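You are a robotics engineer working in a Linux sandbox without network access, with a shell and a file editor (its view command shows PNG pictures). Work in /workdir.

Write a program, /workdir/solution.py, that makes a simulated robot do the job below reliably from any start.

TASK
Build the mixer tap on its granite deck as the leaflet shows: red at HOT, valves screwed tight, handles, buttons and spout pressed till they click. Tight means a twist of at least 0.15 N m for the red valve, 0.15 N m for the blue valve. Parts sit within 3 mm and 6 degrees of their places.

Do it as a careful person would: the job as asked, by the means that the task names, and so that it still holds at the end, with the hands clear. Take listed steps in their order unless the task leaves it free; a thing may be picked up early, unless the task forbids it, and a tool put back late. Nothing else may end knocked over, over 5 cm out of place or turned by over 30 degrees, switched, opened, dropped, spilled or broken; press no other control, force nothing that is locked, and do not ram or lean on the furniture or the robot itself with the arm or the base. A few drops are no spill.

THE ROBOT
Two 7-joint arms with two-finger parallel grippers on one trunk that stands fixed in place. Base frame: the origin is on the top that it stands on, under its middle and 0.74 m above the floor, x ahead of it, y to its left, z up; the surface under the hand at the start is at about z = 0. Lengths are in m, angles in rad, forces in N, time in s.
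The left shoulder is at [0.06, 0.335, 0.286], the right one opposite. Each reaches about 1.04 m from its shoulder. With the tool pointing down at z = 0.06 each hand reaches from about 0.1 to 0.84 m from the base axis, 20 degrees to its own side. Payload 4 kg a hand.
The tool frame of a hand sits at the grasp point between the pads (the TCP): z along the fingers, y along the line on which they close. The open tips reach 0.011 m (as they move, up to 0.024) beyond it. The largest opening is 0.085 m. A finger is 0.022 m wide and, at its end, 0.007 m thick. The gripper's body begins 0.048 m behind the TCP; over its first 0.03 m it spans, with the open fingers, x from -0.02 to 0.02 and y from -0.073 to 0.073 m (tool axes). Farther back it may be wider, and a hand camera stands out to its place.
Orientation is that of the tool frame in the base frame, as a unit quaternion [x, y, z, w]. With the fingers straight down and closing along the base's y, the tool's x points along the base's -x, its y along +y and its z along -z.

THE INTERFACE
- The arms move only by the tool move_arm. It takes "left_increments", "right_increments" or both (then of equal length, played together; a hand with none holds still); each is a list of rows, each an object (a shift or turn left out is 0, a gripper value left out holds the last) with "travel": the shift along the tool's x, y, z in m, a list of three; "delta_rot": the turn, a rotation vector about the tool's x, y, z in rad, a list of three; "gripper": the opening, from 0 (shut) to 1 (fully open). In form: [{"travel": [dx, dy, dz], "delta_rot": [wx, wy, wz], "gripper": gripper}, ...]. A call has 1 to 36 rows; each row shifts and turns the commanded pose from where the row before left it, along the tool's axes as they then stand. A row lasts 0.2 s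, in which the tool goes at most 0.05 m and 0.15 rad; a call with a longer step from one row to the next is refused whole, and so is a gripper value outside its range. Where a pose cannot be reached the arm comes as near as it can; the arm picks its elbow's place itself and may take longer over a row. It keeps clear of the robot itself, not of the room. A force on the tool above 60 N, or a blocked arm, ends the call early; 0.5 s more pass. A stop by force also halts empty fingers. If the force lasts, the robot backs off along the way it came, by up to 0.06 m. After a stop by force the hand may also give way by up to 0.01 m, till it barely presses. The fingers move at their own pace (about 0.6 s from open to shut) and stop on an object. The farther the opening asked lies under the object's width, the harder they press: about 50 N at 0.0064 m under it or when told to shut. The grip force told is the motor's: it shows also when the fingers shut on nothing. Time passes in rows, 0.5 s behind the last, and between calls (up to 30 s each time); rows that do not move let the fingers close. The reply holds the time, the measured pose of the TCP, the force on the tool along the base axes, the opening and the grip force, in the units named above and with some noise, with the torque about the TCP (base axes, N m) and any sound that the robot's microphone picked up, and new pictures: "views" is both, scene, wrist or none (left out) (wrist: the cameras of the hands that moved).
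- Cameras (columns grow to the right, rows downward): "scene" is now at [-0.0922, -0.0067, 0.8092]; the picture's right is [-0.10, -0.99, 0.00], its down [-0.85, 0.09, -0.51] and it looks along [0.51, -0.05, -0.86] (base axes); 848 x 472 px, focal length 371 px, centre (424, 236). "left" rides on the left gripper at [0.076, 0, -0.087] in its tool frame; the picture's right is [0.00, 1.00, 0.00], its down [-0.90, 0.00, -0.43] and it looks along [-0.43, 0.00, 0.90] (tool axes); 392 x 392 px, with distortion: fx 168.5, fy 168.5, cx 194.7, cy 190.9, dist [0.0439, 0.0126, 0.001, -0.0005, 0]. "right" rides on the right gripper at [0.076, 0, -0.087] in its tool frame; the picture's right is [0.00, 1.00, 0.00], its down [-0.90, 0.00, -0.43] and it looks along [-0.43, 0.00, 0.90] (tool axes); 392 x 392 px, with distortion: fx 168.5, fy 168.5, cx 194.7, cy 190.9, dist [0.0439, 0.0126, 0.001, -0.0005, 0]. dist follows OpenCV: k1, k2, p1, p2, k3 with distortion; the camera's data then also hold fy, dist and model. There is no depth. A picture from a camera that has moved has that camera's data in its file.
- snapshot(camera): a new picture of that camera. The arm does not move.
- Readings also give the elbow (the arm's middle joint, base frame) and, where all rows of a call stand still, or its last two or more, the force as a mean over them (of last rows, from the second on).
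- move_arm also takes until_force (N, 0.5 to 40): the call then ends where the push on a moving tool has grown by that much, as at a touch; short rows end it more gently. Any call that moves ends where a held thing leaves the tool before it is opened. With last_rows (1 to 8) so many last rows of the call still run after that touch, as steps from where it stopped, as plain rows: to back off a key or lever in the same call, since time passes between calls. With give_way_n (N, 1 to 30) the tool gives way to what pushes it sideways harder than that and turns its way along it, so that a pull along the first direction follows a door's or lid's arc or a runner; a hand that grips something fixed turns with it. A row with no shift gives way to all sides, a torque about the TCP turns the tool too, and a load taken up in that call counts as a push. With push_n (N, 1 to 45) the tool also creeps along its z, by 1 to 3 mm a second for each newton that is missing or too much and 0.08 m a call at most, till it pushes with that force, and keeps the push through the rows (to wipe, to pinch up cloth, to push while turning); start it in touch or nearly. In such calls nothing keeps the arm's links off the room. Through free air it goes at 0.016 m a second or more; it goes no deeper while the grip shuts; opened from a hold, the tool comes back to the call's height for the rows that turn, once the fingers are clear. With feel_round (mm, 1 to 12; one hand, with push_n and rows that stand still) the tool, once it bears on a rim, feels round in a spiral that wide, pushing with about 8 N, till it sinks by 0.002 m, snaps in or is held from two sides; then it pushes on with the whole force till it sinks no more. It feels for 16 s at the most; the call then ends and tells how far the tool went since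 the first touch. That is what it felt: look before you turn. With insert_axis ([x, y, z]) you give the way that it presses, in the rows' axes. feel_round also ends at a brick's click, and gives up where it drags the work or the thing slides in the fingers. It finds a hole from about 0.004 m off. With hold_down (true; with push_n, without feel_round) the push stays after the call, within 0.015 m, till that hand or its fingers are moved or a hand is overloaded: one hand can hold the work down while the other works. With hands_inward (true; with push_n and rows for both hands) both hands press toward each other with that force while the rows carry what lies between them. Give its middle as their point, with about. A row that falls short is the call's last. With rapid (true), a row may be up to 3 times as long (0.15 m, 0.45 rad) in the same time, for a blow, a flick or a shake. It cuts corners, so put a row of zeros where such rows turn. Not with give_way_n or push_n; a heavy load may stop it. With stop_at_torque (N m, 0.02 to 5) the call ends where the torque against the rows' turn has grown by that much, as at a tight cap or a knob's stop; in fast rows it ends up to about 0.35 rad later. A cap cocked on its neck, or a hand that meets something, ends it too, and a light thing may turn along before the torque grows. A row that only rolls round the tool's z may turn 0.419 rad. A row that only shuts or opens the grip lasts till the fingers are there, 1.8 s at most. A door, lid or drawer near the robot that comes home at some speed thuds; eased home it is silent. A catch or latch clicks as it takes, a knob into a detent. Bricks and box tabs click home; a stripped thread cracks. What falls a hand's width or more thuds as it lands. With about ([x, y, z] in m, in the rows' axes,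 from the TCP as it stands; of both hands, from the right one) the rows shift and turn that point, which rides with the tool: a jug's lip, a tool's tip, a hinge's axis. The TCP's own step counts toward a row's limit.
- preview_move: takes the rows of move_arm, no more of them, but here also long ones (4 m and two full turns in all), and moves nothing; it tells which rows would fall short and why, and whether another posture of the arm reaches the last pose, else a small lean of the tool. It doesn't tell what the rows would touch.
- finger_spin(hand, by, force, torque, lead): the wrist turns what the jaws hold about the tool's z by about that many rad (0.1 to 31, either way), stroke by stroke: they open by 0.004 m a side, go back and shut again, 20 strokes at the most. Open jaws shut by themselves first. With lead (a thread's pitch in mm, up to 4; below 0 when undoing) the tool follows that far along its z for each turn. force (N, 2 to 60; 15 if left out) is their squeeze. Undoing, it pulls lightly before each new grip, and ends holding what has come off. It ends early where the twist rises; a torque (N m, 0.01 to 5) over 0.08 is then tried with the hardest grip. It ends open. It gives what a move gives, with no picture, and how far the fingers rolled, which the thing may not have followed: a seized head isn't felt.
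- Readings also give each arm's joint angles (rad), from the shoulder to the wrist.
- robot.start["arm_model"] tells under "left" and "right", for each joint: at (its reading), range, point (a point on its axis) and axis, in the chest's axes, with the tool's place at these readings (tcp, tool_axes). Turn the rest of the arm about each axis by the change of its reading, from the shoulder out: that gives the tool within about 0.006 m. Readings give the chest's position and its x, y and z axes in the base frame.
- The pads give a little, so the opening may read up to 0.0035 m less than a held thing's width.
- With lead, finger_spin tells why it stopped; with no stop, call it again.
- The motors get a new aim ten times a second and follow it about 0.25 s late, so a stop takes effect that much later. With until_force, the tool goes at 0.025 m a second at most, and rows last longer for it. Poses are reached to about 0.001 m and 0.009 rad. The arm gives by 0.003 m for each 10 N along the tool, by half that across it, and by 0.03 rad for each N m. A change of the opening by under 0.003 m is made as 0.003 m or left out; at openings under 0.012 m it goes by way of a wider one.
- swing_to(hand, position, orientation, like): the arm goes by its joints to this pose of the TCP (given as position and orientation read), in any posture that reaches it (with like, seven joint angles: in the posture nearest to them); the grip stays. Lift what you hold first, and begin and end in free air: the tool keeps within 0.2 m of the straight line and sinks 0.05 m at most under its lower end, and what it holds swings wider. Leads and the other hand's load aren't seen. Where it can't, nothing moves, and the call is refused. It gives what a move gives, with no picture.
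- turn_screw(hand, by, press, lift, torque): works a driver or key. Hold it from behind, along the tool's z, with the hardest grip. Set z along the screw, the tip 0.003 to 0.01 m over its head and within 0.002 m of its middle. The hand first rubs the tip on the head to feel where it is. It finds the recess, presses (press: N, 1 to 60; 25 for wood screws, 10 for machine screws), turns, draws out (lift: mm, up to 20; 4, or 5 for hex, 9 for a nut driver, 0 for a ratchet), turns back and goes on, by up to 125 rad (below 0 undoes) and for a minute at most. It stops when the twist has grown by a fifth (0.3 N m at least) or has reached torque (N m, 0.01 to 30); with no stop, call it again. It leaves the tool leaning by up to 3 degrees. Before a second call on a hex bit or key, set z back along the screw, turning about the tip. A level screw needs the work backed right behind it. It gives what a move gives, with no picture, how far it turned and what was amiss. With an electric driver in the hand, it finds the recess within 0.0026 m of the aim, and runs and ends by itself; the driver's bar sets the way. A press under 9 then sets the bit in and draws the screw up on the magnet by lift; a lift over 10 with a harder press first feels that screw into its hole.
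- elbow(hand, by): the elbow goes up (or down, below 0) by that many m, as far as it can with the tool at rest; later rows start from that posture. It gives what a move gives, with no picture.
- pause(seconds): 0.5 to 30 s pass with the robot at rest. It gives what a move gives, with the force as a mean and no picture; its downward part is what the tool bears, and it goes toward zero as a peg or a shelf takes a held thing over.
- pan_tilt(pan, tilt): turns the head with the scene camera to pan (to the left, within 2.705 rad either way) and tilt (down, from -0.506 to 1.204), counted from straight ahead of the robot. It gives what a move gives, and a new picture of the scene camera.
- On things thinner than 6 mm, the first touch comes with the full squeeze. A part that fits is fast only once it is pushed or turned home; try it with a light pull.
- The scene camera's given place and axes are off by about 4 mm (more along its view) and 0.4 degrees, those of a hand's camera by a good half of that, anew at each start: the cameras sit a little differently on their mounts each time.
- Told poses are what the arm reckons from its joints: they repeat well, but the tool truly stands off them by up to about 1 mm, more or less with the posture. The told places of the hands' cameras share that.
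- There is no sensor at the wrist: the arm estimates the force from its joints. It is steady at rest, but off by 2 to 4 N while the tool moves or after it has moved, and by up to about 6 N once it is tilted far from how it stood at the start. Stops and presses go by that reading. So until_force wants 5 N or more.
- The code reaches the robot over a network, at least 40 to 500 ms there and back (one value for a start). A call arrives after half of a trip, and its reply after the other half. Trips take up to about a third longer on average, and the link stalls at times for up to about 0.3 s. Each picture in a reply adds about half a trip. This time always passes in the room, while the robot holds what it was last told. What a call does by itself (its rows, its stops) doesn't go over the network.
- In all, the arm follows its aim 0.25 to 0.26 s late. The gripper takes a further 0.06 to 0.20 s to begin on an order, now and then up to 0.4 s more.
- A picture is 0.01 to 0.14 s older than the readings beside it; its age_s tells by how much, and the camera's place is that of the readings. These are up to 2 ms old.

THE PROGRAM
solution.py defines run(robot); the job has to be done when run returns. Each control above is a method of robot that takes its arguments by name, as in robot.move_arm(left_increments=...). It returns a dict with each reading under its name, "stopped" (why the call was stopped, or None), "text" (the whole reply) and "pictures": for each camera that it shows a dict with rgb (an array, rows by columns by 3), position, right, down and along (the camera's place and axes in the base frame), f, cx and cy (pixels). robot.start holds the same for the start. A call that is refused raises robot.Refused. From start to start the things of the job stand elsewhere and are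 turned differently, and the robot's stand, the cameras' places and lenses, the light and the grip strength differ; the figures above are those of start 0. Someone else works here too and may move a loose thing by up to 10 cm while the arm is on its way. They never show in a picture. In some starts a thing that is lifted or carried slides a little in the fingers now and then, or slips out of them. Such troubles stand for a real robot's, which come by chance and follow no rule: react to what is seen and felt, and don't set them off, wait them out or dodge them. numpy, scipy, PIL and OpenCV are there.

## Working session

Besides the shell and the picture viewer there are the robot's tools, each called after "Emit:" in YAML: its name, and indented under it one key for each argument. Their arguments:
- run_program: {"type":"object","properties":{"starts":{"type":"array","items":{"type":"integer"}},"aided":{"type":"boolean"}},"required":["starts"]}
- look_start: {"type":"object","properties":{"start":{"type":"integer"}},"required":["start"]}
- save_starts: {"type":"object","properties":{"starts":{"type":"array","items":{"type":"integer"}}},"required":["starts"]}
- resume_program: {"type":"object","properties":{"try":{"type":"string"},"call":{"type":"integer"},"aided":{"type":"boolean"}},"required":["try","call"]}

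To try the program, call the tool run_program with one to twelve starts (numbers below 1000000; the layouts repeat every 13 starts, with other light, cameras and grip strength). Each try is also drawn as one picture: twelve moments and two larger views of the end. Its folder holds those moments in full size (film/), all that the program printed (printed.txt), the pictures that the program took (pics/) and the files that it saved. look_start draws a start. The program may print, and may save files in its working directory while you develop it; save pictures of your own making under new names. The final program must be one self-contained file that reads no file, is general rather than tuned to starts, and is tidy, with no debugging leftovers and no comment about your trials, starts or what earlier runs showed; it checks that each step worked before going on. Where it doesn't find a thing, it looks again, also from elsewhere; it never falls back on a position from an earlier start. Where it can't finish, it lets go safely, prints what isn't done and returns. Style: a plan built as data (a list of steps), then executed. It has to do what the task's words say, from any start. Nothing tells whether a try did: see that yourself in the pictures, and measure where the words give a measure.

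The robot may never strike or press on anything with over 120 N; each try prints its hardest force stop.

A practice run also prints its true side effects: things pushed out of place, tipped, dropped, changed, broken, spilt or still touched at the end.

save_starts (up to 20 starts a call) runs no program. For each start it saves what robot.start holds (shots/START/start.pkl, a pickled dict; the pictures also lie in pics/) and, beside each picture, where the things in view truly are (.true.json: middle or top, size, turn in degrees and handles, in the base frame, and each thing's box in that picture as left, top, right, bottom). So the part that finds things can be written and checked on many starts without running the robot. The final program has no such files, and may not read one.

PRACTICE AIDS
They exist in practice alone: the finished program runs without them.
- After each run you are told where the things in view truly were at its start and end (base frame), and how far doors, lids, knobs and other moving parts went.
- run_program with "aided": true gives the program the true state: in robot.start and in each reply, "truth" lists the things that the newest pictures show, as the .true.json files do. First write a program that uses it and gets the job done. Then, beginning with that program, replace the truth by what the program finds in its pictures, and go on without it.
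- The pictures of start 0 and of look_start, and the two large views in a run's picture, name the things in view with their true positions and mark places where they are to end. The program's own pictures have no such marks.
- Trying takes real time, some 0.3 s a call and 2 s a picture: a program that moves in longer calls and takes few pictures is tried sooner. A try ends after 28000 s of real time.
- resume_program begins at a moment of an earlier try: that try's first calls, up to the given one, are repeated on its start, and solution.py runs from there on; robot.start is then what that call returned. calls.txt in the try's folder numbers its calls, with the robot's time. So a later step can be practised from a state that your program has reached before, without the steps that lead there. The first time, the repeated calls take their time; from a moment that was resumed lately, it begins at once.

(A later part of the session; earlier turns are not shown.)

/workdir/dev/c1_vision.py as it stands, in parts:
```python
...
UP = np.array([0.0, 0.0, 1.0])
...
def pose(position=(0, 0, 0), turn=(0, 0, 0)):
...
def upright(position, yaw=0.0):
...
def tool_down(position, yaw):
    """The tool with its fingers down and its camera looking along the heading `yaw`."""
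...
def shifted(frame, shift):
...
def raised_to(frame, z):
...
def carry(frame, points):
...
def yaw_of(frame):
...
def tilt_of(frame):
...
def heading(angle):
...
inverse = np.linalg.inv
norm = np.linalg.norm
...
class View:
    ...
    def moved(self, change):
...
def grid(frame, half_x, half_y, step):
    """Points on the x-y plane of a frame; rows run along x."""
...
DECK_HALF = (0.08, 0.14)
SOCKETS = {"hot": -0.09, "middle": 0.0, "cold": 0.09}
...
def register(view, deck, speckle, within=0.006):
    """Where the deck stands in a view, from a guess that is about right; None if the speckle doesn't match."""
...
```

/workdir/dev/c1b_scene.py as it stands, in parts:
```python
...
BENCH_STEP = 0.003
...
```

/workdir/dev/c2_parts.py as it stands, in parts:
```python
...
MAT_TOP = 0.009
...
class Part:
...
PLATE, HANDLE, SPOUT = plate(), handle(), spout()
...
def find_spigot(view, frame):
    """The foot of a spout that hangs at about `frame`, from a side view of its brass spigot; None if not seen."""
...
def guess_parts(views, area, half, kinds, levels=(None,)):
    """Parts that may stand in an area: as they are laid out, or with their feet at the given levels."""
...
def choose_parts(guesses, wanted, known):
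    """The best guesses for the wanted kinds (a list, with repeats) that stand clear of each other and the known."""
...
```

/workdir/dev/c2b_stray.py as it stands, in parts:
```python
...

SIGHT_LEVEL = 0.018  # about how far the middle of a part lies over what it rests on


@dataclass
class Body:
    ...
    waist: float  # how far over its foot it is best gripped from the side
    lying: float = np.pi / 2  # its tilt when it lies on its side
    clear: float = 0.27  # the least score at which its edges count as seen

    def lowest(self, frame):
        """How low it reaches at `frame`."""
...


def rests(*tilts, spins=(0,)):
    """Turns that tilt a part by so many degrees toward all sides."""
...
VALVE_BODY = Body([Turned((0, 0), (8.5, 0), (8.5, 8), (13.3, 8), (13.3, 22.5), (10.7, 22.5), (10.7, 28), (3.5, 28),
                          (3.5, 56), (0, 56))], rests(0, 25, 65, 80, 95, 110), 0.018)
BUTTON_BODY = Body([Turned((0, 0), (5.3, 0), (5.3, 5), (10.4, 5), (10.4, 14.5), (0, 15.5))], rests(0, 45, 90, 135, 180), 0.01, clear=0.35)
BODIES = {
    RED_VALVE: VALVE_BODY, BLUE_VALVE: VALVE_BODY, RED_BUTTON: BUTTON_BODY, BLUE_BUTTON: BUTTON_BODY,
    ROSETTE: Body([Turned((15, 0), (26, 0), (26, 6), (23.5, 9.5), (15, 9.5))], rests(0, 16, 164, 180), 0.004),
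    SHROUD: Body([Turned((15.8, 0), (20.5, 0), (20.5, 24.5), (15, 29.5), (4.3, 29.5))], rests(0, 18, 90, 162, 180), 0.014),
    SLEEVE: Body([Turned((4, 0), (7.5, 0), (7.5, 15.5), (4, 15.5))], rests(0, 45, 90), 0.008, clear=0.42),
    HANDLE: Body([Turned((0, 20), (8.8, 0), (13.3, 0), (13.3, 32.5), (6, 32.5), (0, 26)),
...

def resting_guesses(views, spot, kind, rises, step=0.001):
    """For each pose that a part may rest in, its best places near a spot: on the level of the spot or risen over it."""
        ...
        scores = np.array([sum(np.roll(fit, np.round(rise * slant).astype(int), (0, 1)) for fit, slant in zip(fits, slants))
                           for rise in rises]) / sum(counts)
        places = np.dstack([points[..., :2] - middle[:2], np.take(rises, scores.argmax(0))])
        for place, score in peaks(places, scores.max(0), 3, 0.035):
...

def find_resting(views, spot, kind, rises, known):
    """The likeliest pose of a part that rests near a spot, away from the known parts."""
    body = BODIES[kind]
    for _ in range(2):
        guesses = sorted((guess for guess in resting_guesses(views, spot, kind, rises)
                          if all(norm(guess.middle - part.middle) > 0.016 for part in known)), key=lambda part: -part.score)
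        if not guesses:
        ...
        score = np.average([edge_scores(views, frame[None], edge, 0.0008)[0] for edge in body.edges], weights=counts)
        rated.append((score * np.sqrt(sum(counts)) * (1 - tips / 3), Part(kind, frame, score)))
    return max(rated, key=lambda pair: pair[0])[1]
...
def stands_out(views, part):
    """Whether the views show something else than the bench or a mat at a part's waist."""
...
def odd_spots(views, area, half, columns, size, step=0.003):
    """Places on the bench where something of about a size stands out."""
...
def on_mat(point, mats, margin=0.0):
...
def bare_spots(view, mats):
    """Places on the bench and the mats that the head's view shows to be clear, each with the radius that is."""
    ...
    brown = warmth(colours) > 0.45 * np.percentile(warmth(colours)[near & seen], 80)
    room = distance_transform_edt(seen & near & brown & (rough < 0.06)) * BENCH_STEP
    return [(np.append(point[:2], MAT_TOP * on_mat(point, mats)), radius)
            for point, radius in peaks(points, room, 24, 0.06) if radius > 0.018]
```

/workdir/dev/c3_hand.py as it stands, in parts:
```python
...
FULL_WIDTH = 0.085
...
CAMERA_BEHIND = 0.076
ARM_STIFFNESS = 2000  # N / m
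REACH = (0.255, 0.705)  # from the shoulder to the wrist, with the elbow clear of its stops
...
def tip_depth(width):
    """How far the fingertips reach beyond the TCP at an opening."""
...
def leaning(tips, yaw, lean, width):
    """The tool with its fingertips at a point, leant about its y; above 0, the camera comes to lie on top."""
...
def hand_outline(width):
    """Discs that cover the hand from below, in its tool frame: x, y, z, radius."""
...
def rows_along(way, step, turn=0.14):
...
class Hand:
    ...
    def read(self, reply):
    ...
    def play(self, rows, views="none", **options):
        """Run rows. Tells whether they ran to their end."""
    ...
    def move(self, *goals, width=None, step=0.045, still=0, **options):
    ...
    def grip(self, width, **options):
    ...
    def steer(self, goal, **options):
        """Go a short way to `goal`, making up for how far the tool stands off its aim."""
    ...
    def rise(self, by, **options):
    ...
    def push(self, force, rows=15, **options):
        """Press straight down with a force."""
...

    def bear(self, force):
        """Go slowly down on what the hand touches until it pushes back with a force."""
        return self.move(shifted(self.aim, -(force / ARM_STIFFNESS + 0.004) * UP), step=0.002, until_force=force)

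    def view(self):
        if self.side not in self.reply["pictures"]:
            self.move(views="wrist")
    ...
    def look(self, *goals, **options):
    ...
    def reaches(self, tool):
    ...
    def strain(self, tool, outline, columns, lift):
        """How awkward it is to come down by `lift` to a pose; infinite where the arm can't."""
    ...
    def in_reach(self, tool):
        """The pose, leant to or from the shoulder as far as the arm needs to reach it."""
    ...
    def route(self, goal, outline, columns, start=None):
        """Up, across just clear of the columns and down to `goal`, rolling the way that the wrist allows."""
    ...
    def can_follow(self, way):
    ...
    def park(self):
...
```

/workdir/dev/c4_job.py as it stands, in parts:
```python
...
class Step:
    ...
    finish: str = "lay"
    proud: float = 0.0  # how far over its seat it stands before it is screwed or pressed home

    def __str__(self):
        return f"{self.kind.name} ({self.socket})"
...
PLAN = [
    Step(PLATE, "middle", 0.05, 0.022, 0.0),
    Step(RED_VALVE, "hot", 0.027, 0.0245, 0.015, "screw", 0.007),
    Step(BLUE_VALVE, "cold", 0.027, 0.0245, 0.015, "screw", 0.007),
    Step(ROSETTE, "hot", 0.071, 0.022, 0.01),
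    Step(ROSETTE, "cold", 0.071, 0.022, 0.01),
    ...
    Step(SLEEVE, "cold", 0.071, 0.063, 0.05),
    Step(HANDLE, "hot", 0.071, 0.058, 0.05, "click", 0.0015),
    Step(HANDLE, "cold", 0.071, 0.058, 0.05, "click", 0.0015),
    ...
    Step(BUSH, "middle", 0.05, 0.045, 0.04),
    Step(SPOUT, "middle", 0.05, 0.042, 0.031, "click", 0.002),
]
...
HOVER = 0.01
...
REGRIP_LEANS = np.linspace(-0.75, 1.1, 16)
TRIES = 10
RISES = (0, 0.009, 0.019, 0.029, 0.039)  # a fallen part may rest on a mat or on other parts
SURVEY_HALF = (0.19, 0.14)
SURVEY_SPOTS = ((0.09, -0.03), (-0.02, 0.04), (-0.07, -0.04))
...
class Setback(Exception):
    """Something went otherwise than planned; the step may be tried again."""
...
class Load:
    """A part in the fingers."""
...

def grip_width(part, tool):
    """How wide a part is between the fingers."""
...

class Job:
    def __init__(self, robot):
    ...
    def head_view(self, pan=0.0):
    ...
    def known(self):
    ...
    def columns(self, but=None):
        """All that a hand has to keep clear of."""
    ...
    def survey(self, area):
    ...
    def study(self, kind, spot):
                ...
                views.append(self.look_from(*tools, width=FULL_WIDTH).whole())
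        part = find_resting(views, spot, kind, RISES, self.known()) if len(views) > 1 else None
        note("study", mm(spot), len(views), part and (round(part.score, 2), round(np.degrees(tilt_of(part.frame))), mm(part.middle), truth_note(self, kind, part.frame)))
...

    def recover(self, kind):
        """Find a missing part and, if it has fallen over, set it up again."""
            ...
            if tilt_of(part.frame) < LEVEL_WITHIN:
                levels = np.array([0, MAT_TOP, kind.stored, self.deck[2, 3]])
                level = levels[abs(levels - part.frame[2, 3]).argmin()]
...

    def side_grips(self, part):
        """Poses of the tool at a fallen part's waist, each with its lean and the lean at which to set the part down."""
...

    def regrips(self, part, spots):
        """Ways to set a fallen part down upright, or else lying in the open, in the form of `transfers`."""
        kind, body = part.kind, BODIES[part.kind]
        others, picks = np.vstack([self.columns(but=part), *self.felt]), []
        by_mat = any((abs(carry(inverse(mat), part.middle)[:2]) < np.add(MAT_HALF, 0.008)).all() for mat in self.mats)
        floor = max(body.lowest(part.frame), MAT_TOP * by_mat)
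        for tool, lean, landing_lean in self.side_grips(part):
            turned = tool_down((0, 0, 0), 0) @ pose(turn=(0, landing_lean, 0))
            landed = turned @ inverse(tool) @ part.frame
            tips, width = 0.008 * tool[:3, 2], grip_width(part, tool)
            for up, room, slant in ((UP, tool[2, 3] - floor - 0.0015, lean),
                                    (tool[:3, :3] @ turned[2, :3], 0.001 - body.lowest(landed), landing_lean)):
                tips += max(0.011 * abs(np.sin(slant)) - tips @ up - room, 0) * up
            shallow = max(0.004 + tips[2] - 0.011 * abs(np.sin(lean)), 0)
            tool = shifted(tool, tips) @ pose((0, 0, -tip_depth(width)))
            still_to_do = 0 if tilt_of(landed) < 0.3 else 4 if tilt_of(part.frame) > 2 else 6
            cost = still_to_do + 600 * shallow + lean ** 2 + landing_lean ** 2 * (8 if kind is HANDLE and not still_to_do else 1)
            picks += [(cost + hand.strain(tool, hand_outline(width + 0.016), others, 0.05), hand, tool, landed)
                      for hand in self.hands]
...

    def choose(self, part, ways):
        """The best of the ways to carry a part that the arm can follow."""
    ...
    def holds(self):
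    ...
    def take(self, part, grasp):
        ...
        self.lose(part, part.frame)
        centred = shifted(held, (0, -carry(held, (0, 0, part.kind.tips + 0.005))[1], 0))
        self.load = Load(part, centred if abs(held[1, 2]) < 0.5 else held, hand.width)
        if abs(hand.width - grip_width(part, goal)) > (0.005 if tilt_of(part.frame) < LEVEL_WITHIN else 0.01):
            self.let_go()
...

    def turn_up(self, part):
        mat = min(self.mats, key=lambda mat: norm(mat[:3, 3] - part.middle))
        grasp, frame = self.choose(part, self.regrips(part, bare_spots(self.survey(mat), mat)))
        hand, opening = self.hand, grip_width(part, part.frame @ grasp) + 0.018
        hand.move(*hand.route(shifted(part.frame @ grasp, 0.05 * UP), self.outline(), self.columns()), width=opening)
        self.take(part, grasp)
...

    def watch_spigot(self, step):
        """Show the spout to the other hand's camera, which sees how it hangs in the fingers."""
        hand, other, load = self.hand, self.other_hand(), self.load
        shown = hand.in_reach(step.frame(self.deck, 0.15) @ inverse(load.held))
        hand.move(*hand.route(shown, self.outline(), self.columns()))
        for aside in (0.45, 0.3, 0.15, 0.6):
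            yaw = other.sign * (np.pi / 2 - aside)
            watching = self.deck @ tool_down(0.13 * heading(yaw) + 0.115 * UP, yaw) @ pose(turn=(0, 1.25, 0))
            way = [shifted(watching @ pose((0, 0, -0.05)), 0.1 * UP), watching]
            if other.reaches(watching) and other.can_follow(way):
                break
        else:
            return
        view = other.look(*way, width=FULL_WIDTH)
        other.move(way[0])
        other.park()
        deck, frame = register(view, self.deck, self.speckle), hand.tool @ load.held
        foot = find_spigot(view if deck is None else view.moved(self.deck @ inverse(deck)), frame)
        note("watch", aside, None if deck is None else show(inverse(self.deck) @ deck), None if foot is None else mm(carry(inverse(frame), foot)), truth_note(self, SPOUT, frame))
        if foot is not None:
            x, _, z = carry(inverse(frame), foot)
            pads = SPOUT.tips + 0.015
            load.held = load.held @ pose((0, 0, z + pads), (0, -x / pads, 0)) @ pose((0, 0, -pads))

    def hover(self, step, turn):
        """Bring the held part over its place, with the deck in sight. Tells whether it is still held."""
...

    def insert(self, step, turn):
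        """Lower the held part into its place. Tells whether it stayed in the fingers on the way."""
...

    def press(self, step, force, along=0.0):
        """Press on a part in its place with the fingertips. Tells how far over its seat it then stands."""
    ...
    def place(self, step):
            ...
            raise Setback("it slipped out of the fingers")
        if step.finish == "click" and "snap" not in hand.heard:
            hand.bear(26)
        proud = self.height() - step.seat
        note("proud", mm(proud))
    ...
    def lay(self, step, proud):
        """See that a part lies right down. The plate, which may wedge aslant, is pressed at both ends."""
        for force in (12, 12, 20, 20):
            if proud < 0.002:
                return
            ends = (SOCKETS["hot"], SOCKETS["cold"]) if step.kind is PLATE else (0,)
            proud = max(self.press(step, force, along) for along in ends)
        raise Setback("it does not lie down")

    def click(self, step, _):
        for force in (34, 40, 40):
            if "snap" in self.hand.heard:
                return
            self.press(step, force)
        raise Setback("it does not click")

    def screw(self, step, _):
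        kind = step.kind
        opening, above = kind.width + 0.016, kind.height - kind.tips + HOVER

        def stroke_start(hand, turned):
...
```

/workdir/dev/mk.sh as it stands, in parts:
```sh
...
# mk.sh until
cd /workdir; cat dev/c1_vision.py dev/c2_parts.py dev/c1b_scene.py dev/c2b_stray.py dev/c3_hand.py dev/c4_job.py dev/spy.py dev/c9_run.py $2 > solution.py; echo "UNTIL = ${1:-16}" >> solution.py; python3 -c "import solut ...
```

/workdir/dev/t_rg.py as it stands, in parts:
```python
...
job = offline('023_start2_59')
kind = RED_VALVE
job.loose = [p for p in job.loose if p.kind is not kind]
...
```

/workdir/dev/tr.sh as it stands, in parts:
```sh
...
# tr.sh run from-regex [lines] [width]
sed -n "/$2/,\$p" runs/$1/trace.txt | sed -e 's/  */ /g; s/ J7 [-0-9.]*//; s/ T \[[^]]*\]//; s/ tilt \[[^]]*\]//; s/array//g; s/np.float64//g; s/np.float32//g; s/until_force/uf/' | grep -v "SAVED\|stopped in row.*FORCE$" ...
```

View /workdir/v/bm2.png

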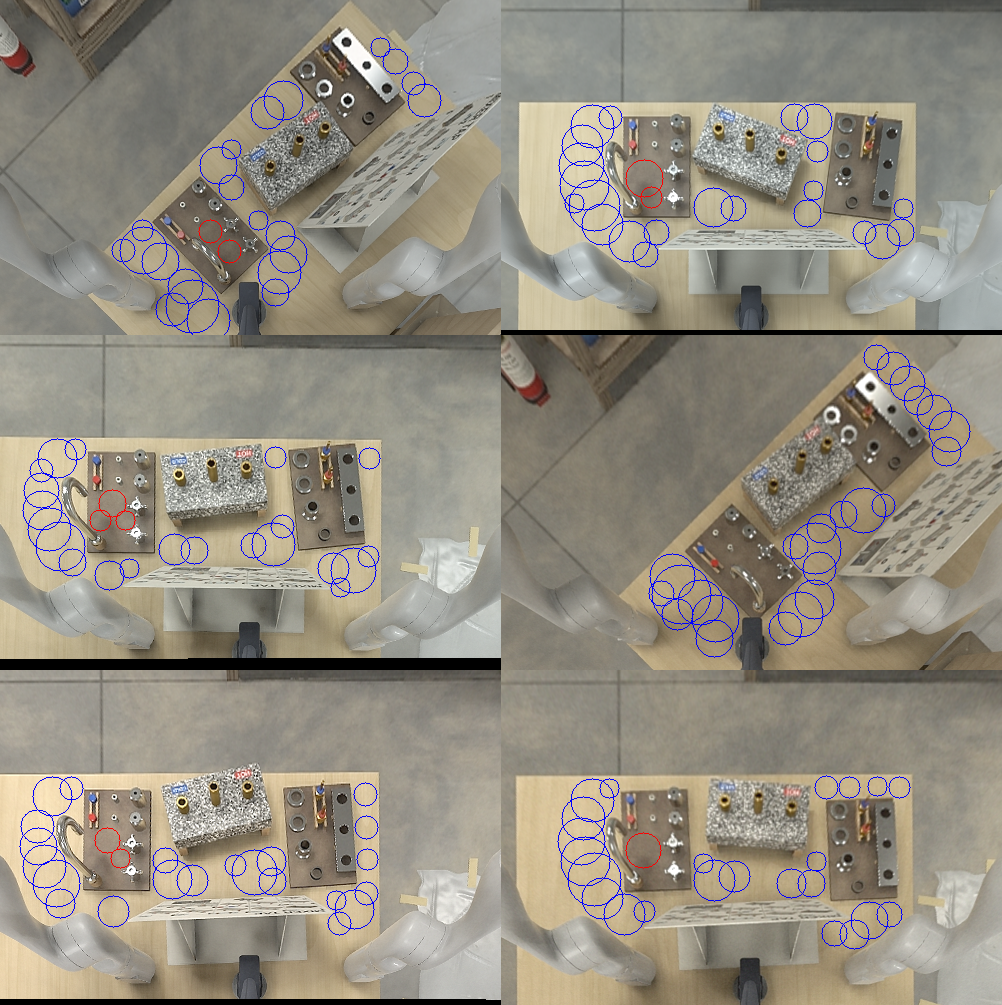

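```bash
cd /workdir; dev/tr.sh 023_start5 "^===== shroud (hot)" 32 170 | tail -n 14; dev/tr.sh 024_start18 "^===== shroud (hot)" 36 170 | grep -A9 "^plan"
```

```text
plan left cost 0.15 lean 0.0 0.0 to tilt 0 [486. 10.9 123.6] room 9.3
116 225.5 L 8 [561.1 317.6 108.6] yaw -119.7 F [-1.1, -0.5, 0.8] w 0.0852 0.1 pic47 
A [-0. 0.2 -0. ] r[-0. 0. 0.] 0.83
117 227.0 L 4 [31.0] [564.5 385.3 60.2] yaw -120.3 F [-0.9, 1.9, 0.3] w 0.0312 0.0 pic48 
B [ 0.3 -0.1 0. ] r[ 0. -0. -0.] 0.71 AB [ 0.2 -0. 0. ] r[-0. -0. -0.] 0.75
truth TRUE [ 0.1 0.1 -0. ] yaw 0 tilt 0
118 228.6 L 4 {'uf': 10} [565.1 384.8 41.2] yaw -120.3 F [-1.3, 0.6, 1.4] w 0.0312 0.2 
119 229.4 L 1 [564.4 384.8 37.1] yaw -119.7 F [0.3, 0.7, 2.3] w 0.0312 0.1 
120 230.6 L 1 [0.0] [564.6 384.6 37.4] yaw -119.7 F [0.0, 0.0, 2.6] w 0.0144 37.8 
121 231.7 L 2 [564.7 384.9 67.7] yaw -119.7 F [0.0, 0.7, -0.1] w 0.0144 37.9 
122 236.4 L 20 [21.0] [485.7 11.2 181.4] yaw 96.9 F [-1.2, 0.4, 1.4] w 0.0212 0.0 
 >> heard: thud
123 237.4 L 1 [37.2] [485.7 11.3 181.7] yaw 97.4 F [-0.9, 0.7, 1.4] w 0.0372 0.1 
124 239.0 L 5 [486.3 11.1 231.8] yaw 97.4 F [-0.9, 0.0, -1.0] w 0.0372 0.1 pic49 
plan left cost 0.06 lean 0.0 -0.0 to tilt 0 [485.5 11.2 92.7] room 15.8
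208 518.9 L 11 [505.8 285.3 109.1] yaw 179.8 F [1.5, -1.1, 0.2] w 0.0852 0.0 pic47 
A [-0.1 0.2 0. ] r[0. 0. 0.] 0.92
209 520.3 L 4 [57.0] [565.9 316.2 72.6] yaw 179.8 F [0.9, 0.1, 0.3] w 0.0571 0.1 pic48 
B [-0. -0.1 0.1] r[ 0. 0. -0.] 0.89 AB [ 0. -0.1 0.1] r[ 0. 0. -0.] 0.91
truth TRUE [-0.4 0.3 -0.2] yaw 0 tilt 0
210 522.4 L 7 {'uf': 10} [564.8 316.2 38.3] yaw -179.8 F [0.3, -1.0, 0.9] w 0.0571 0.0 
211 523.1 L 1 [565.7 317.4 34.6] yaw -179.8 F [0.2, -0.1, 1.7] w 0.0571 0.1 
212 524.6 L 1 [0.0] [565.8 317.5 34.5] yaw -179.8 F [-0.1, 0.2, 1.9] w 0.0408 47.2 
213 525.6 L 2 [564.7 317.5 64.9] yaw -179.8 F [2.2, -0.2, -1.5] w 0.0408 46.8 
--
plan left cost 0.15 lean 0.0 -0.0 to tilt 0 [464. 188.9 92.7] room 7.9
222 540.6 L 9 [428.1 320.9 109.5] yaw 150.3 F [1.8, -0.5, 0.9] w 0.0576 0.1 pic51 
A [-0.3 -0.2 0.1] r[ 0. -0. 0.] 0.96
223 541.8 L 3 [57.0] [494.9 316. 72. ] yaw 150.2 F [1.3, -0.7, 0.0] w 0.0576 0.1 pic52 
B [-0. 0.2 0.1] r[0. 0. 0.] 0.89 AB [0. 0.1 0.1] r[0. 0. 0.] 0.94
truth TRUE [-0.4 0.6 -0.2] yaw 0 tilt 0
224 543.9 L 7 {'uf': 10} [495.1 316.7 38.5] yaw 150.2 F [1.1, -0.6, 0.8] w 0.0576 0.3 
225 544.6 L 1 [495.8 316.8 34.4] yaw 150.2 F [0.8, -0.1, 0.9] w 0.0576 0.0 
226 546.3 L 1 [0.0] [495.7 316.8 34.7] yaw 149.9 F [0.7, -1.1, 0.8] w 0.0408 47.1 
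227 547.3 L 2 [495.4 317.1 64.9] yaw 149.9 F [0.5, 0.4, -0.1] w 0.0408 46.6 
```

```bash
cd /workdir; dev/tr.sh 023_start5 "^===== shroud (hot)" 60 170 | grep -B12 "^FETCH" | head -14
```

```text
===== shroud (hot)
98 195.6 R 7 [ 567.8 -202.2 380.4] yaw -52.9 F [0.8, 0.0, -0.6] w 0.0852 0.2 
99 198.6 R swing_to [ 419.2 -540. 400.1] yaw -118.7 F [-0.2, -0.1, -0.7] w 0.0852 0.1 
plan left cost 0.06 lean 0.0 0.0 to tilt 0 [486. 10.9 93.6] room 16.2
102 202.5 L 11 [506.1 287.5 108.9] yaw 179.9 F [-1.0, 1.6, 0.8] w 0.0852 0.1 pic41 
A [-0.6 0.1 0. ] r[0. 0. 0.] 0.84
103 204.1 L 4 [57.0] [564.5 317.5 72.6] yaw -180.0 F [-0.1, 1.0, 1.1] w 0.0572 0.1 pic42 
B [ 0.7 0.6 -0. ] r[-0. -0. -0.] 0.43 AB [ 0. -0.1 -0. ] r[ 0. -0. 0.] 0.64
truth TRUE [-10.9 27.7 -0. ] yaw -1 tilt 0
104 205.9 L 7 {'uf': 10} [565. 317.2 58.3] yaw -180.0 F [-1.2, -0.2, 2.4] w 0.0572 0.4 
105 207.4 L 4 [564.8 317.8 107.8] yaw -180.0 F [-0.1, 1.0, 0.3] w 0.0572 0.0 
FETCH the fingers met something on their way down
```

```bash
cd /workdir; python3 - <<'EOF'
def sub(path, old, new, count=1):
    s=open(path).read()
    assert s.count(old)>=1, old
    open(path,'w').write(s.replace(old,new,count))
def cut(path, a, b, new):
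    s=open(path).read(); i=s.index(a); j=s.index(b,i)
    open(path,'w').write(s[:i]+new+s[j:])
S='dev/c2b_stray.py'; J='dev/c4_job.py'; H='dev/c3_hand.py'
sub(S,'''    room = distance_transform_edt(seen & near & brown & (rough < 0.06)) * BENCH_STEP
''','''    brink = cv2.dilate(cv2.erode(np.uint8(~brown), np.ones((25, 25))), np.ones((41, 41))) > 0
    room = distance_transform_edt(seen & near & brown & ~brink & (rough < 0.06)) * BENCH_STEP
''')
sub(S,'def find_resting(views, spot, kind, rises, known):','def find_resting(views, spot, kind, taken):')
sub(S,'"""The likeliest pose of a part that rests near a spot, away from the known parts."""','"""The likeliest pose of a part that rests near a spot, away from the points that other things take up."""')
sub(S,'''resting_guesses(views, spot, kind, rises)
                          if all(norm(guess.middle - part.middle) > 0.016 for part in known)), key=lambda part: -part.score)''','''resting_guesses(views, spot, kind)
                          if norm(taken - guess.middle, axis=1).min() > 0.016), key=lambda part: -part.score)''')
sub(S,'def resting_guesses(views, spot, kind, rises, step=0.001):','def resting_guesses(views, spot, kind, step=0.001):')
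sub(S,'for rise in rises])','for rise in RISES])')
sub(S,'np.take(rises,','np.take(RISES,')
sub(S,'''SIGHT_LEVEL = 0.018  # about how far the middle of a part lies over what it rests on
''','''SIGHT_LEVEL = 0.018  # about how far the middle of a part lies over what it rests on
RISES = (0, 0.009, 0.019, 0.029, 0.039)  # it may rest on a mat or on other parts
''')
sub(J,'RISES = (0, 0.009, 0.019, 0.029, 0.039)  # a fallen part may rest on a mat or on other parts\n','')
sub(S,'''        rated.append((score * np.sqrt(sum(counts)) * (1 - tips / 3), Part(kind, frame, score)))''',
'''        part = Part(kind, frame, score)
        part.score *= stands_out(views, part)
        rated.append((part.score * np.sqrt(sum(counts)) * (1 - tips / 3), part))''')
sub(S,'rests(0, 25, 65, 80, 95, 110), 0.018)','rests(0, 25, 65, 80, 95, 110), 0.018, clear=0.23)')
sub(S,'rests(0, 16, 164, 180), 0.004)','rests(0, 16, 164, 180), 0.004, 1.3)')
sub(S,'clear: float = 0.27','clear: float = 0.29')
sub(S,'0.01, clear=0.35)','0.01)')
sub(S,'0.008, clear=0.42)','0.008, clear=0.36)')
sub(S,'lying: float = np.pi / 2  # its tilt when it lies on its side','lying: float = np.pi / 2  # the tilt at which it is laid down on the way from upside down to upright')

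cut(H,'    def bear(self, force):','    def view(self):','''    def bear(self, force):
        """Go down on what the hand touches until it pushes back with a force. Faster rows overshoot the hardest stop."""
        step = 0.002 + 0.0003 * max(force - HARDEST_STOP, 0)
        return self.move(shifted(self.aim, -(force / ARM_STIFFNESS + 0.004) * UP), step=step, until_force=min(force, HARDEST_STOP))

''')
sub(H,'ARM_STIFFNESS = 2000  # N / m','ARM_STIFFNESS = 1400  # N / m, where it is least\nHARDEST_STOP = 40  # N')

cut(J,'def grip_width(part, tool):','class Job:','')
cut(J,'        part = find_resting(views, spot, kind, RISES','    def recover(self, kind):','''        stubs = carry(self.deck, [(0, y, z) for y in SOCKETS.values() for z in (0.012, 0.024, 0.036)])
        taken = np.vstack([stubs, *(part.middle for part in self.known())])
        part = find_resting(views, spot, kind, taken) if len(views) > 1 else None
        note("study", mm(spot), len(views), part and (round(part.score, 2), round(np.degrees(tilt_of(part.frame))), mm(part.middle), truth_note(self, kind, part.frame)))
        return part if part and part.score > BODIES[kind].clear else None

    def search_area(self, kind, area):
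        """A part that stands or lies in an area of the bench, or on the deck; None if there is none."""
        views, on_deck = self.survey(area), area[2, 3] > MAT_TOP
        levels = np.add(self.deck[2, 3], (0, PLATE.height)) if on_deck else (None, MAT_TOP, 0.0)
        standing = choose_parts(guess_parts(views, area, SURVEY_HALF, [kind], levels), [kind], self.known())
        if standing and kind in (PLATE, SPOUT):
            return standing[0]
        if on_deck:
            spots = list(carry(self.deck, [(x, y, 0) for x in (-0.045, 0.045) for y in SOCKETS.values()]))
        else:
            spots = odd_spots(views, area, SURVEY_HALF, self.columns(), min(kind.width, 0.03))
        spots = [self.ground(part.middle) for part in standing] + spots
        note("spots", mm(area[:3, 3]), [(mm(p.middle), round(p.score, 2)) for p in standing], [mm(p) for p in spots])
        return next(filter(None, (self.study(kind, spot) for spot in spots if kind in BODIES)), None)

    def ground(self, point):
        """The point of the deck or the bench under a point."""
        over_deck = (abs(carry(inverse(self.deck), point)[:2]) < DECK_HALF).all()
        return np.append(point[:2], self.deck[2, 3] * over_deck)

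    def search(self, kind):
        """A part that is not where it was, looked for from where it was last seen outward."""
        flanks = [raised_to(self.deck @ pose((0, y, 0)), 0) for y in (-0.2, 0.2)]
        areas = self.mats + flanks + [self.deck] + [mat @ pose((0, y, 0)) for mat in self.mats for y in (-0.15, 0.15)]
        if kind in self.last_seen:
            last = self.ground(self.last_seen[kind])
            if kind not in (PLATE, SPOUT) and (part := self.study(kind, last)):
                return part
            areas.sort(key=lambda area: norm(area[:2, 3] - last[:2]))
            if not last[2]:
                areas.insert(0, upright(last, yaw_of(self.deck)))
        for area in areas:
            with suppress(Setback):
                if part := self.search_area(kind, area):
                    return part
        raise Setback(f"the {kind.name} is not found")

''')
sub(J,'levels = np.array([0, MAT_TOP, kind.stored, self.deck[2, 3]])','levels = np.array([0, MAT_TOP, kind.stored, self.deck[2, 3], self.deck[2, 3] + PLATE.height])')
cut(J,'    def side_grips(self, part):','    def choose(self, part, ways):','''    def regrips(self, part, spots):
        """Ways to set a fallen part down upright, or else lying in the open, in the form of `transfers`."""
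        kind, body = part.kind, BODIES[part.kind]
        others, outline = np.vstack([self.columns(but=part), *self.felt]), hand_outline(kind.width + 0.016)
        floor = max(body.lowest(part.frame), MAT_TOP * on_mat(part.middle, self.mats, 0.008))
        picks = [(cost + hand.strain(part.frame @ grasp, outline, others, 0.05), hand, grasp, landed)
                 for cost, grasp, landed in side_grips(part, floor) for hand in self.hands]
        for cost, hand, grasp, landed in sorted(picks, key=lambda pick: pick[0])[:16]:
            for (spot, room), yaw in itertools.product(spots, np.arange(12) * np.pi / 6):
                frame = upright(spot, yaw) @ landed
                tools = [frame @ grasp]
                if tilt_of(frame) > 0.3:
                    to_top = np.arctan2(frame[1, 2], frame[0, 2])
                    tools += [leaning(spot + 0.018 * UP, to_top, lean, kind.width) for lean in (1.0, -0.6)]
                cramped = 60 * max(kind.bulk[0][3] + 0.025 - room, 0) + norm(spot - part.middle)
                yield cost + cramped + sum(hand.strain(tool, outline, others, 0.05) for tool in tools), hand, grasp, frame

''')
sub(J,'class Job:','''def side_grips(part, floor):
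    """Grips at the waist of a fallen part that lies on the level `floor`, and how the hand can turn it with them.

    Gives their cost, the tool's pose on the part, and the part's frame as it is set down over the origin.
    """
    kind, body, axis = part.kind, BODIES[part.kind], part.frame[:3, 2]
    to_top = np.arctan2(axis[1], axis[0])
    yaws = [to_top, to_top + np.pi] + [yaw_of(part.frame) + yaw for yaw in kind.grip_yaws if abs(axis[2]) > 0.9]
    for yaw, lean, tilt in itertools.product(yaws, REGRIP_LEANS, (0, body.lying)):
        tool = tool_down(carry(part.frame, body.waist * UP), yaw) @ pose(turn=(0, lean, 0))
        x, y, endwise = abs(tool[:3, 1] @ part.frame[:3, :3])
        pitch = np.arctan2(np.cross(UP, axis) @ tool[:3, 1], axis[2])
        landing_lean = lean + np.copysign(tilt, pitch) - pitch
        on_spokes = kind is HANDLE and abs(x - y) > 0.35
        if endwise > 0.2 or on_spokes or not REGRIP_LEANS[0] <= landing_lean <= REGRIP_LEANS[-1]:
            continue
        turned = tool_down((0, 0, 0), 0) @ pose(turn=(0, landing_lean, 0))
        landed = turned @ inverse(tool) @ part.frame
        tips = 0.008 * tool[:3, 2]
        for up, room, slant in ((UP, tool[2, 3] - floor - 0.0015, lean),
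                                (tool[:3, :3] @ turned[2, :3], 0.001 - body.lowest(landed), landing_lean)):
            tips += max(0.011 * abs(np.sin(slant)) - tips @ up - room, 0) * up
        shallow = max(0.004 + tips[2] - 0.011 * abs(np.sin(lean)), 0)
        still_to_do = 0 if not tilt else 4 if axis[2] < -0.4 else 6
        cost = still_to_do + 600 * shallow + lean ** 2 + landing_lean ** 2 * (8 if kind is HANDLE and not tilt else 1)
        grasp = inverse(part.frame) @ shifted(tool, tips) @ pose((0, 0, -tip_depth(kind.width)))
        yield cost, grasp, shifted(landed, -np.append(carry(landed, kind.middle)[:2], body.lowest(landed)))


class Job:''')
sub(J,'abs(hand.width - grip_width(part, goal))','abs(hand.width - part.kind.width)')
sub(J,'''        centred = shifted(held, (0, -carry(held, (0, 0, part.kind.tips + 0.005))[1], 0))
        self.load = Load(part, centred if abs(held[1, 2]) < 0.5 else held, hand.width)
''','''        self.load = Load(part, shifted(held, (0, -carry(held, (0, 0, part.kind.tips + 0.005))[1], 0)), hand.width)
''')
cut(J,'    def turn_up(self, part):','        hand.move(*hand.route(shifted(part.frame @ grasp, 0.05','''    def turn_up(self, part):
        grasp, frame = self.choose(part, self.regrips(part, bare_spots(self.head_view(), self.mats)))
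        hand, opening = self.hand, part.kind.width + 0.018
''')

# spout: observer poses, probing, clicking in the hand
cut(J,'    def watch_spigot(self, step):','    def hover(self, step, turn):','''    def watch_spigot(self, step):
        """Show the spout to the other hand's camera, which sees how it hangs in the fingers."""
        hand, other, load = self.hand, self.other_hand(), self.load
        shown = hand.in_reach(step.frame(self.deck, 0.16) @ inverse(load.held))
        hand.move(*hand.route(shown, self.outline(), self.columns()))
        for lean, aside in itertools.product((1.25, 1.05, 0.85), (0.45, 0.3, 0.15, 0.6, 0)):
            yaw = other.sign * (np.pi / 2 - aside)
            watching = self.deck @ tool_down(0.13 * heading(yaw) + 0.115 * UP, yaw) @ pose(turn=(0, lean, 0))
            way = [other.in_reach(shifted(watching @ pose((0, 0, -0.05)), 0.1 * UP)), watching]
            if other.reaches(watching) and other.can_follow(way):
                break
        else:
            note("no watch")
            return
        view = other.look(*way, width=FULL_WIDTH)
        other.move(way[0])
        other.park()
        deck, frame = register(view, self.deck, self.speckle), hand.tool @ load.held
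        foot = find_spigot(view if deck is None else view.moved(self.deck @ inverse(deck)), frame)
        note("watch", lean, aside, None if deck is None else show(inverse(self.deck) @ deck), None if foot is None else mm(carry(inverse(frame), foot)), truth_note(self, SPOUT, frame))
        if foot is not None:
            load.held = swung(load.held, carry(inverse(frame), foot) * (1, 0, 1))

''')
cut(J,'    def insert(self, step, turn):','    def press(self, step, force','''    def lower(self, step, turn):
        """Lower the held part on its place until it touches. Tells whether it has gone in."""
        def at(height):
            return step.frame(self.deck, height, turn) @ inverse(self.load.held)

        self.hand.steer(at(step.entry + 0.002), step=0.005)
        self.hand.steer(at(step.entry + 0.001))
        self.hand.steer(at(step.seat - 0.004), step=0.004, until_force=6)
        note("foot", mm(self.height()))
        return self.height() < step.caught

    def feel_in(self, step, turn):
        """Feel for the way in. The spout would swing in the fingers if it rubbed, so it is dabbed on."""
        if step.kind is not SPOUT:
            self.hand.push(10, 3, feel_round=5)
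            note("felt", mm(self.height()))
            return self.height() < step.caught
        held = self.load.held
        for sway in SWAYS:
            self.load.held = swung(held, sway)
            if self.lower(step, turn):
                note("felt", mm(sway))
                return True
        self.load.held = held
        return False

    def insert(self, step, turn):
        """Bring the held part into its place. Tells whether it stayed in the fingers on the way."""
        for _ in range(3):
            if step.kind is SPOUT and self.hover(step, turn):
                self.watch_spigot(step)
            if not self.hover(step, turn):
                return False
            if self.lower(step, turn) or self.feel_in(step, turn):
                return self.holds()
            self.hand.rise(step.entry + HOVER - self.height())
        raise Setback("it does not go into its place")

''')
sub(J,'''def side_grips(part, floor):''','''def swung(held, foot):
    """The spout's frame in the tool frame once it has swung and slid in the fingers, so that its foot is at `foot`."""
    x, y, z = foot
    pads = carry(inverse(held), (0, 0, 0.012))[2]
    return held @ pose((0, 0, z + pads), (y / pads, -x / pads, 0)) @ pose((0, 0, -pads))


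def side_grips(part, floor):''')
sub(J,'TRIES = 10\n','''SWAYS = sorted(grid(pose((-0.0015, 0, 0)), 0.006, 0.0015, 0.0015).reshape(-1, 3), key=lambda sway: norm(sway * (1, 2, 0)))
TRIES = 10
''')
sub(J,'''        if step.finish == "click" and "snap" not in hand.heard:
            hand.bear(26)
''','''        for force in step.forces:
            if "snap" not in hand.heard:
                hand.bear(force)
''')
sub(J,'''    proud: float = 0.0  # how far over its seat it stands before it is screwed or pressed home
''','''    proud: float = 0.0  # how far over its seat it stands before it is screwed or pressed home
    forces: tuple = ()  # with which it is pressed home while it is still held
''')
s=open(J).read()
s=s.replace('"click", 0.0015)','"click", 0.0015, (26,))').replace('"click", 0.002)','"click", 0.002, (26, 33, 40, 50))')
open(J,'w').write(s)
cut(J,'        for force in (12, 12, 20, 20):','    def screw(self, step, _):','''        ends = (SOCKETS["hot"], SOCKETS["cold"]) if step.kind is PLATE else (0,)
        for force in (14, 20, 26):
            if proud > 0.002:
                proud = max(self.press(step, force, along) for along in ends)
        if proud > 0.002:
            raise Setback("it does not lie down")

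    def click(self, step, _):
        for force in (34, 40, 50):
            if "snap" not in self.hand.heard:
                self.press(step, force)
        if "snap" not in self.hand.heard:
            raise Setback("it does not click")

''')
EOF
dev/mk.sh && sed -i 's/^kind = RED_VALVE/kind = RED_VALVE; L=pickle.load(open("\/workdir\/runs\/023_start2\/log.pkl","rb")); hv=View(L[0]["pic"],camera_frame(L[0]["pic"]))/; s/^spots = .*/spots = bare_spots(hv, job.mats); print(len(spots))/' dev/t_rg.py && time python3 dev/t_rg.py | sed 's/np.float64//g' | tail -9
```

```text
24
0 ((5.9), 'right', 'lean', (-0.75), (0.87), 'tilt', 0) ((5.9), 'right', 'lean', (-0.75), (0.87), 'tilt', 0)
45 ((1.9), 'right', 'lean', (-0.63), (1.0), 'tilt', 0) ((1.9), 'right', 'lean', (-0.63), (1.0), 'tilt', 0)
90 ((10.8), 'right', 'lean', (0.11), (0.06), 'tilt', 90) None
135 ((9.5), 'right', 'lean', (-0.5), (-0.56), 'tilt', 90) ((9.8), 'right', 'lean', (-0.63), (1.0), 'tilt', 0)
180 ((6.9), 'right', 'lean', (-0.13), (-0.19), 'tilt', 90) None
225 ((2.7), 'right', 'lean', (-0.63), (1.0), 'tilt', 0) ((2.7), 'right', 'lean', (-0.63), (1.0), 'tilt', 0)
270 ((3.6), 'right', 'lean', (-0.63), (1.0), 'tilt', 0) ((3.6), 'right', 'lean', (-0.63), (1.0), 'tilt', 0)
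315 ((5.4), 'right', 'lean', (-0.75), (0.87), 'tilt', 0) ((5.4), 'right', 'lean', (-0.75), (0.87), 'tilt', 0)
real	0m9.159s
user	0m9.158s
sys	0m0.196s
```

```bash
cd /workdir; cat > dev/x6.py <<'EOF'


# artificial slips inside the real job
CHANCE = {'valve': 0.5, 'shroud': 0.25, 'sleeve': 0.3, 'handle': 0.4, 'button': 0.3, 'collar': 0.3, 'rosette': 0.1, 'bush': 0.1, 'plate': 0.0, 'spout': 0.0}
_fetch, _hover = Job.fetch, Job.hover
DROPPED = set()


def fetch(self, step):
    turn = _fetch(self, step)
    rng = np.random.default_rng([int(abs(self.mats[0][0, 3]) * 1e5), PLAN.index(step), SEED, int(self.robot.start['pictures']['scene']['f'] * 100) if self.robot.start['t'] == 0 else 0])
    if step not in DROPPED and rng.random() < CHANCE[step.kind.name.split()[-1]]:
        DROPPED.add(step)
        hand = self.hand
        over = step.frame(self.deck, step.entry + HOVER, turn) @ inverse(self.load.held)
        rows = rows_along([hand.aim, *hand.route(over, self.outline(), self.columns())], 0.045)
        k = int(rng.integers(0, min(7, len(rows) - 1)))
        rows = rows[:k + 3]
        rows[k] = {**rows[k], 'gripper': (step.kind.width + 0.006) / FULL_WIDTH}
        hand.play(rows)
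        hand.aim = hand.tool
        hand.grip(0)
        note('dropped', k)
        SPY.skip = True
    return turn


def hover(self, step, turn):
    if getattr(SPY, '__dict__').pop('skip', False):
        self.hand.look()
        return self.holds()
    return _hover(self, step, turn)


Job.fetch, Job.hover = fetch, hover
SEED = 1
EOF
sed -i "s/if step.kind is SPOUT and self.hover(step, turn):/if step.kind is SPOUT and self.hover(step, turn):/" dev/c4_job.py
cat > dev/rec.sh <<'EOF'
#!/bin/bash
# rec.sh run-prefix [width] [max lines per start]
for f in runs/$1*/trace.txt; do echo "#### $f $(grep -c snap $f) snaps"; awk '/^=====/{d=0; h=$2 $3} /^dropped|held thing left/{d=1; printf "\n%s:", h} /^(SETBACK|.*Error)/{d=1; s=$0; sub(/SETBACK /,"",s); if (s!~/slipped out/) printf " !%s", substr(s,1,32); next} d&&/^study/{n=split($0,a,/[(,]/); gsub(/np.float(64|32)/,""); match($0,/\(\(?-?[0-9.]+\)?, [0-9]+/); printf " s%s", substr($0,RSTART,RLENGTH); if (match($0,/TRUE \[[^]]*\] yaw -?[0-9]+ tilt [0-9]+/)) printf "%s", substr($0,RSTART+4,RLENGTH-4)} d&&/^spots/{printf " A"} d&&/^plan/{printf " P(%s c%s l%s,%s t%s)", substr($2,1,1),$4,$6,$7,$10} /limit at 60/{printf " 60N!"} END{print ""}' $f | sed -e 's/  */ /g; s/\[ /[/g; s/\.[0-9]\?\([] ]\)/\1/g; s/ yaw -\?[0-9]* tilt /t/g; s/s((\?0\(\.[0-9]*\))\?, /s\1@/g' | cut -c1-${2:-420} | head -${3:-30}; done
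EOF
dev/mk.sh 16 dev/x6.py; dev/rec.sh 024_start2[34]
```

```text
#### runs/024_start23/trace.txt 5 snaps

rosette(cold): s.65@0 [0 -0 -1]t0 P(r c0.06 l0.0,0 t0)
#### runs/024_start24/trace.txt 4 snaps
 !it slipped in the fingers
coverplate: A P(r c0.26 l0.0,0 t0)
rosette(hot): !it slipped in the fingers s.67@0 [0 -0 -0]t0 P(r c0.14 l0.0,0 t0) !it is not where it was s.1@83 [-5 -25 126]t0 A s.35@0 [0 -0 1]t0 P(r c0.28 l0.0,0 t0) !it does not go into its place A s.44@95 P(l c1 l-0.0,0.16 t0) !the fingers did not close on it A s.47@96 P(l c2.17 l-0.01,0.25 t0) !the fingers did not close on it A s.46@95 !no hand can carry the spout !no hand can carry the spout !no hand can carry 
```

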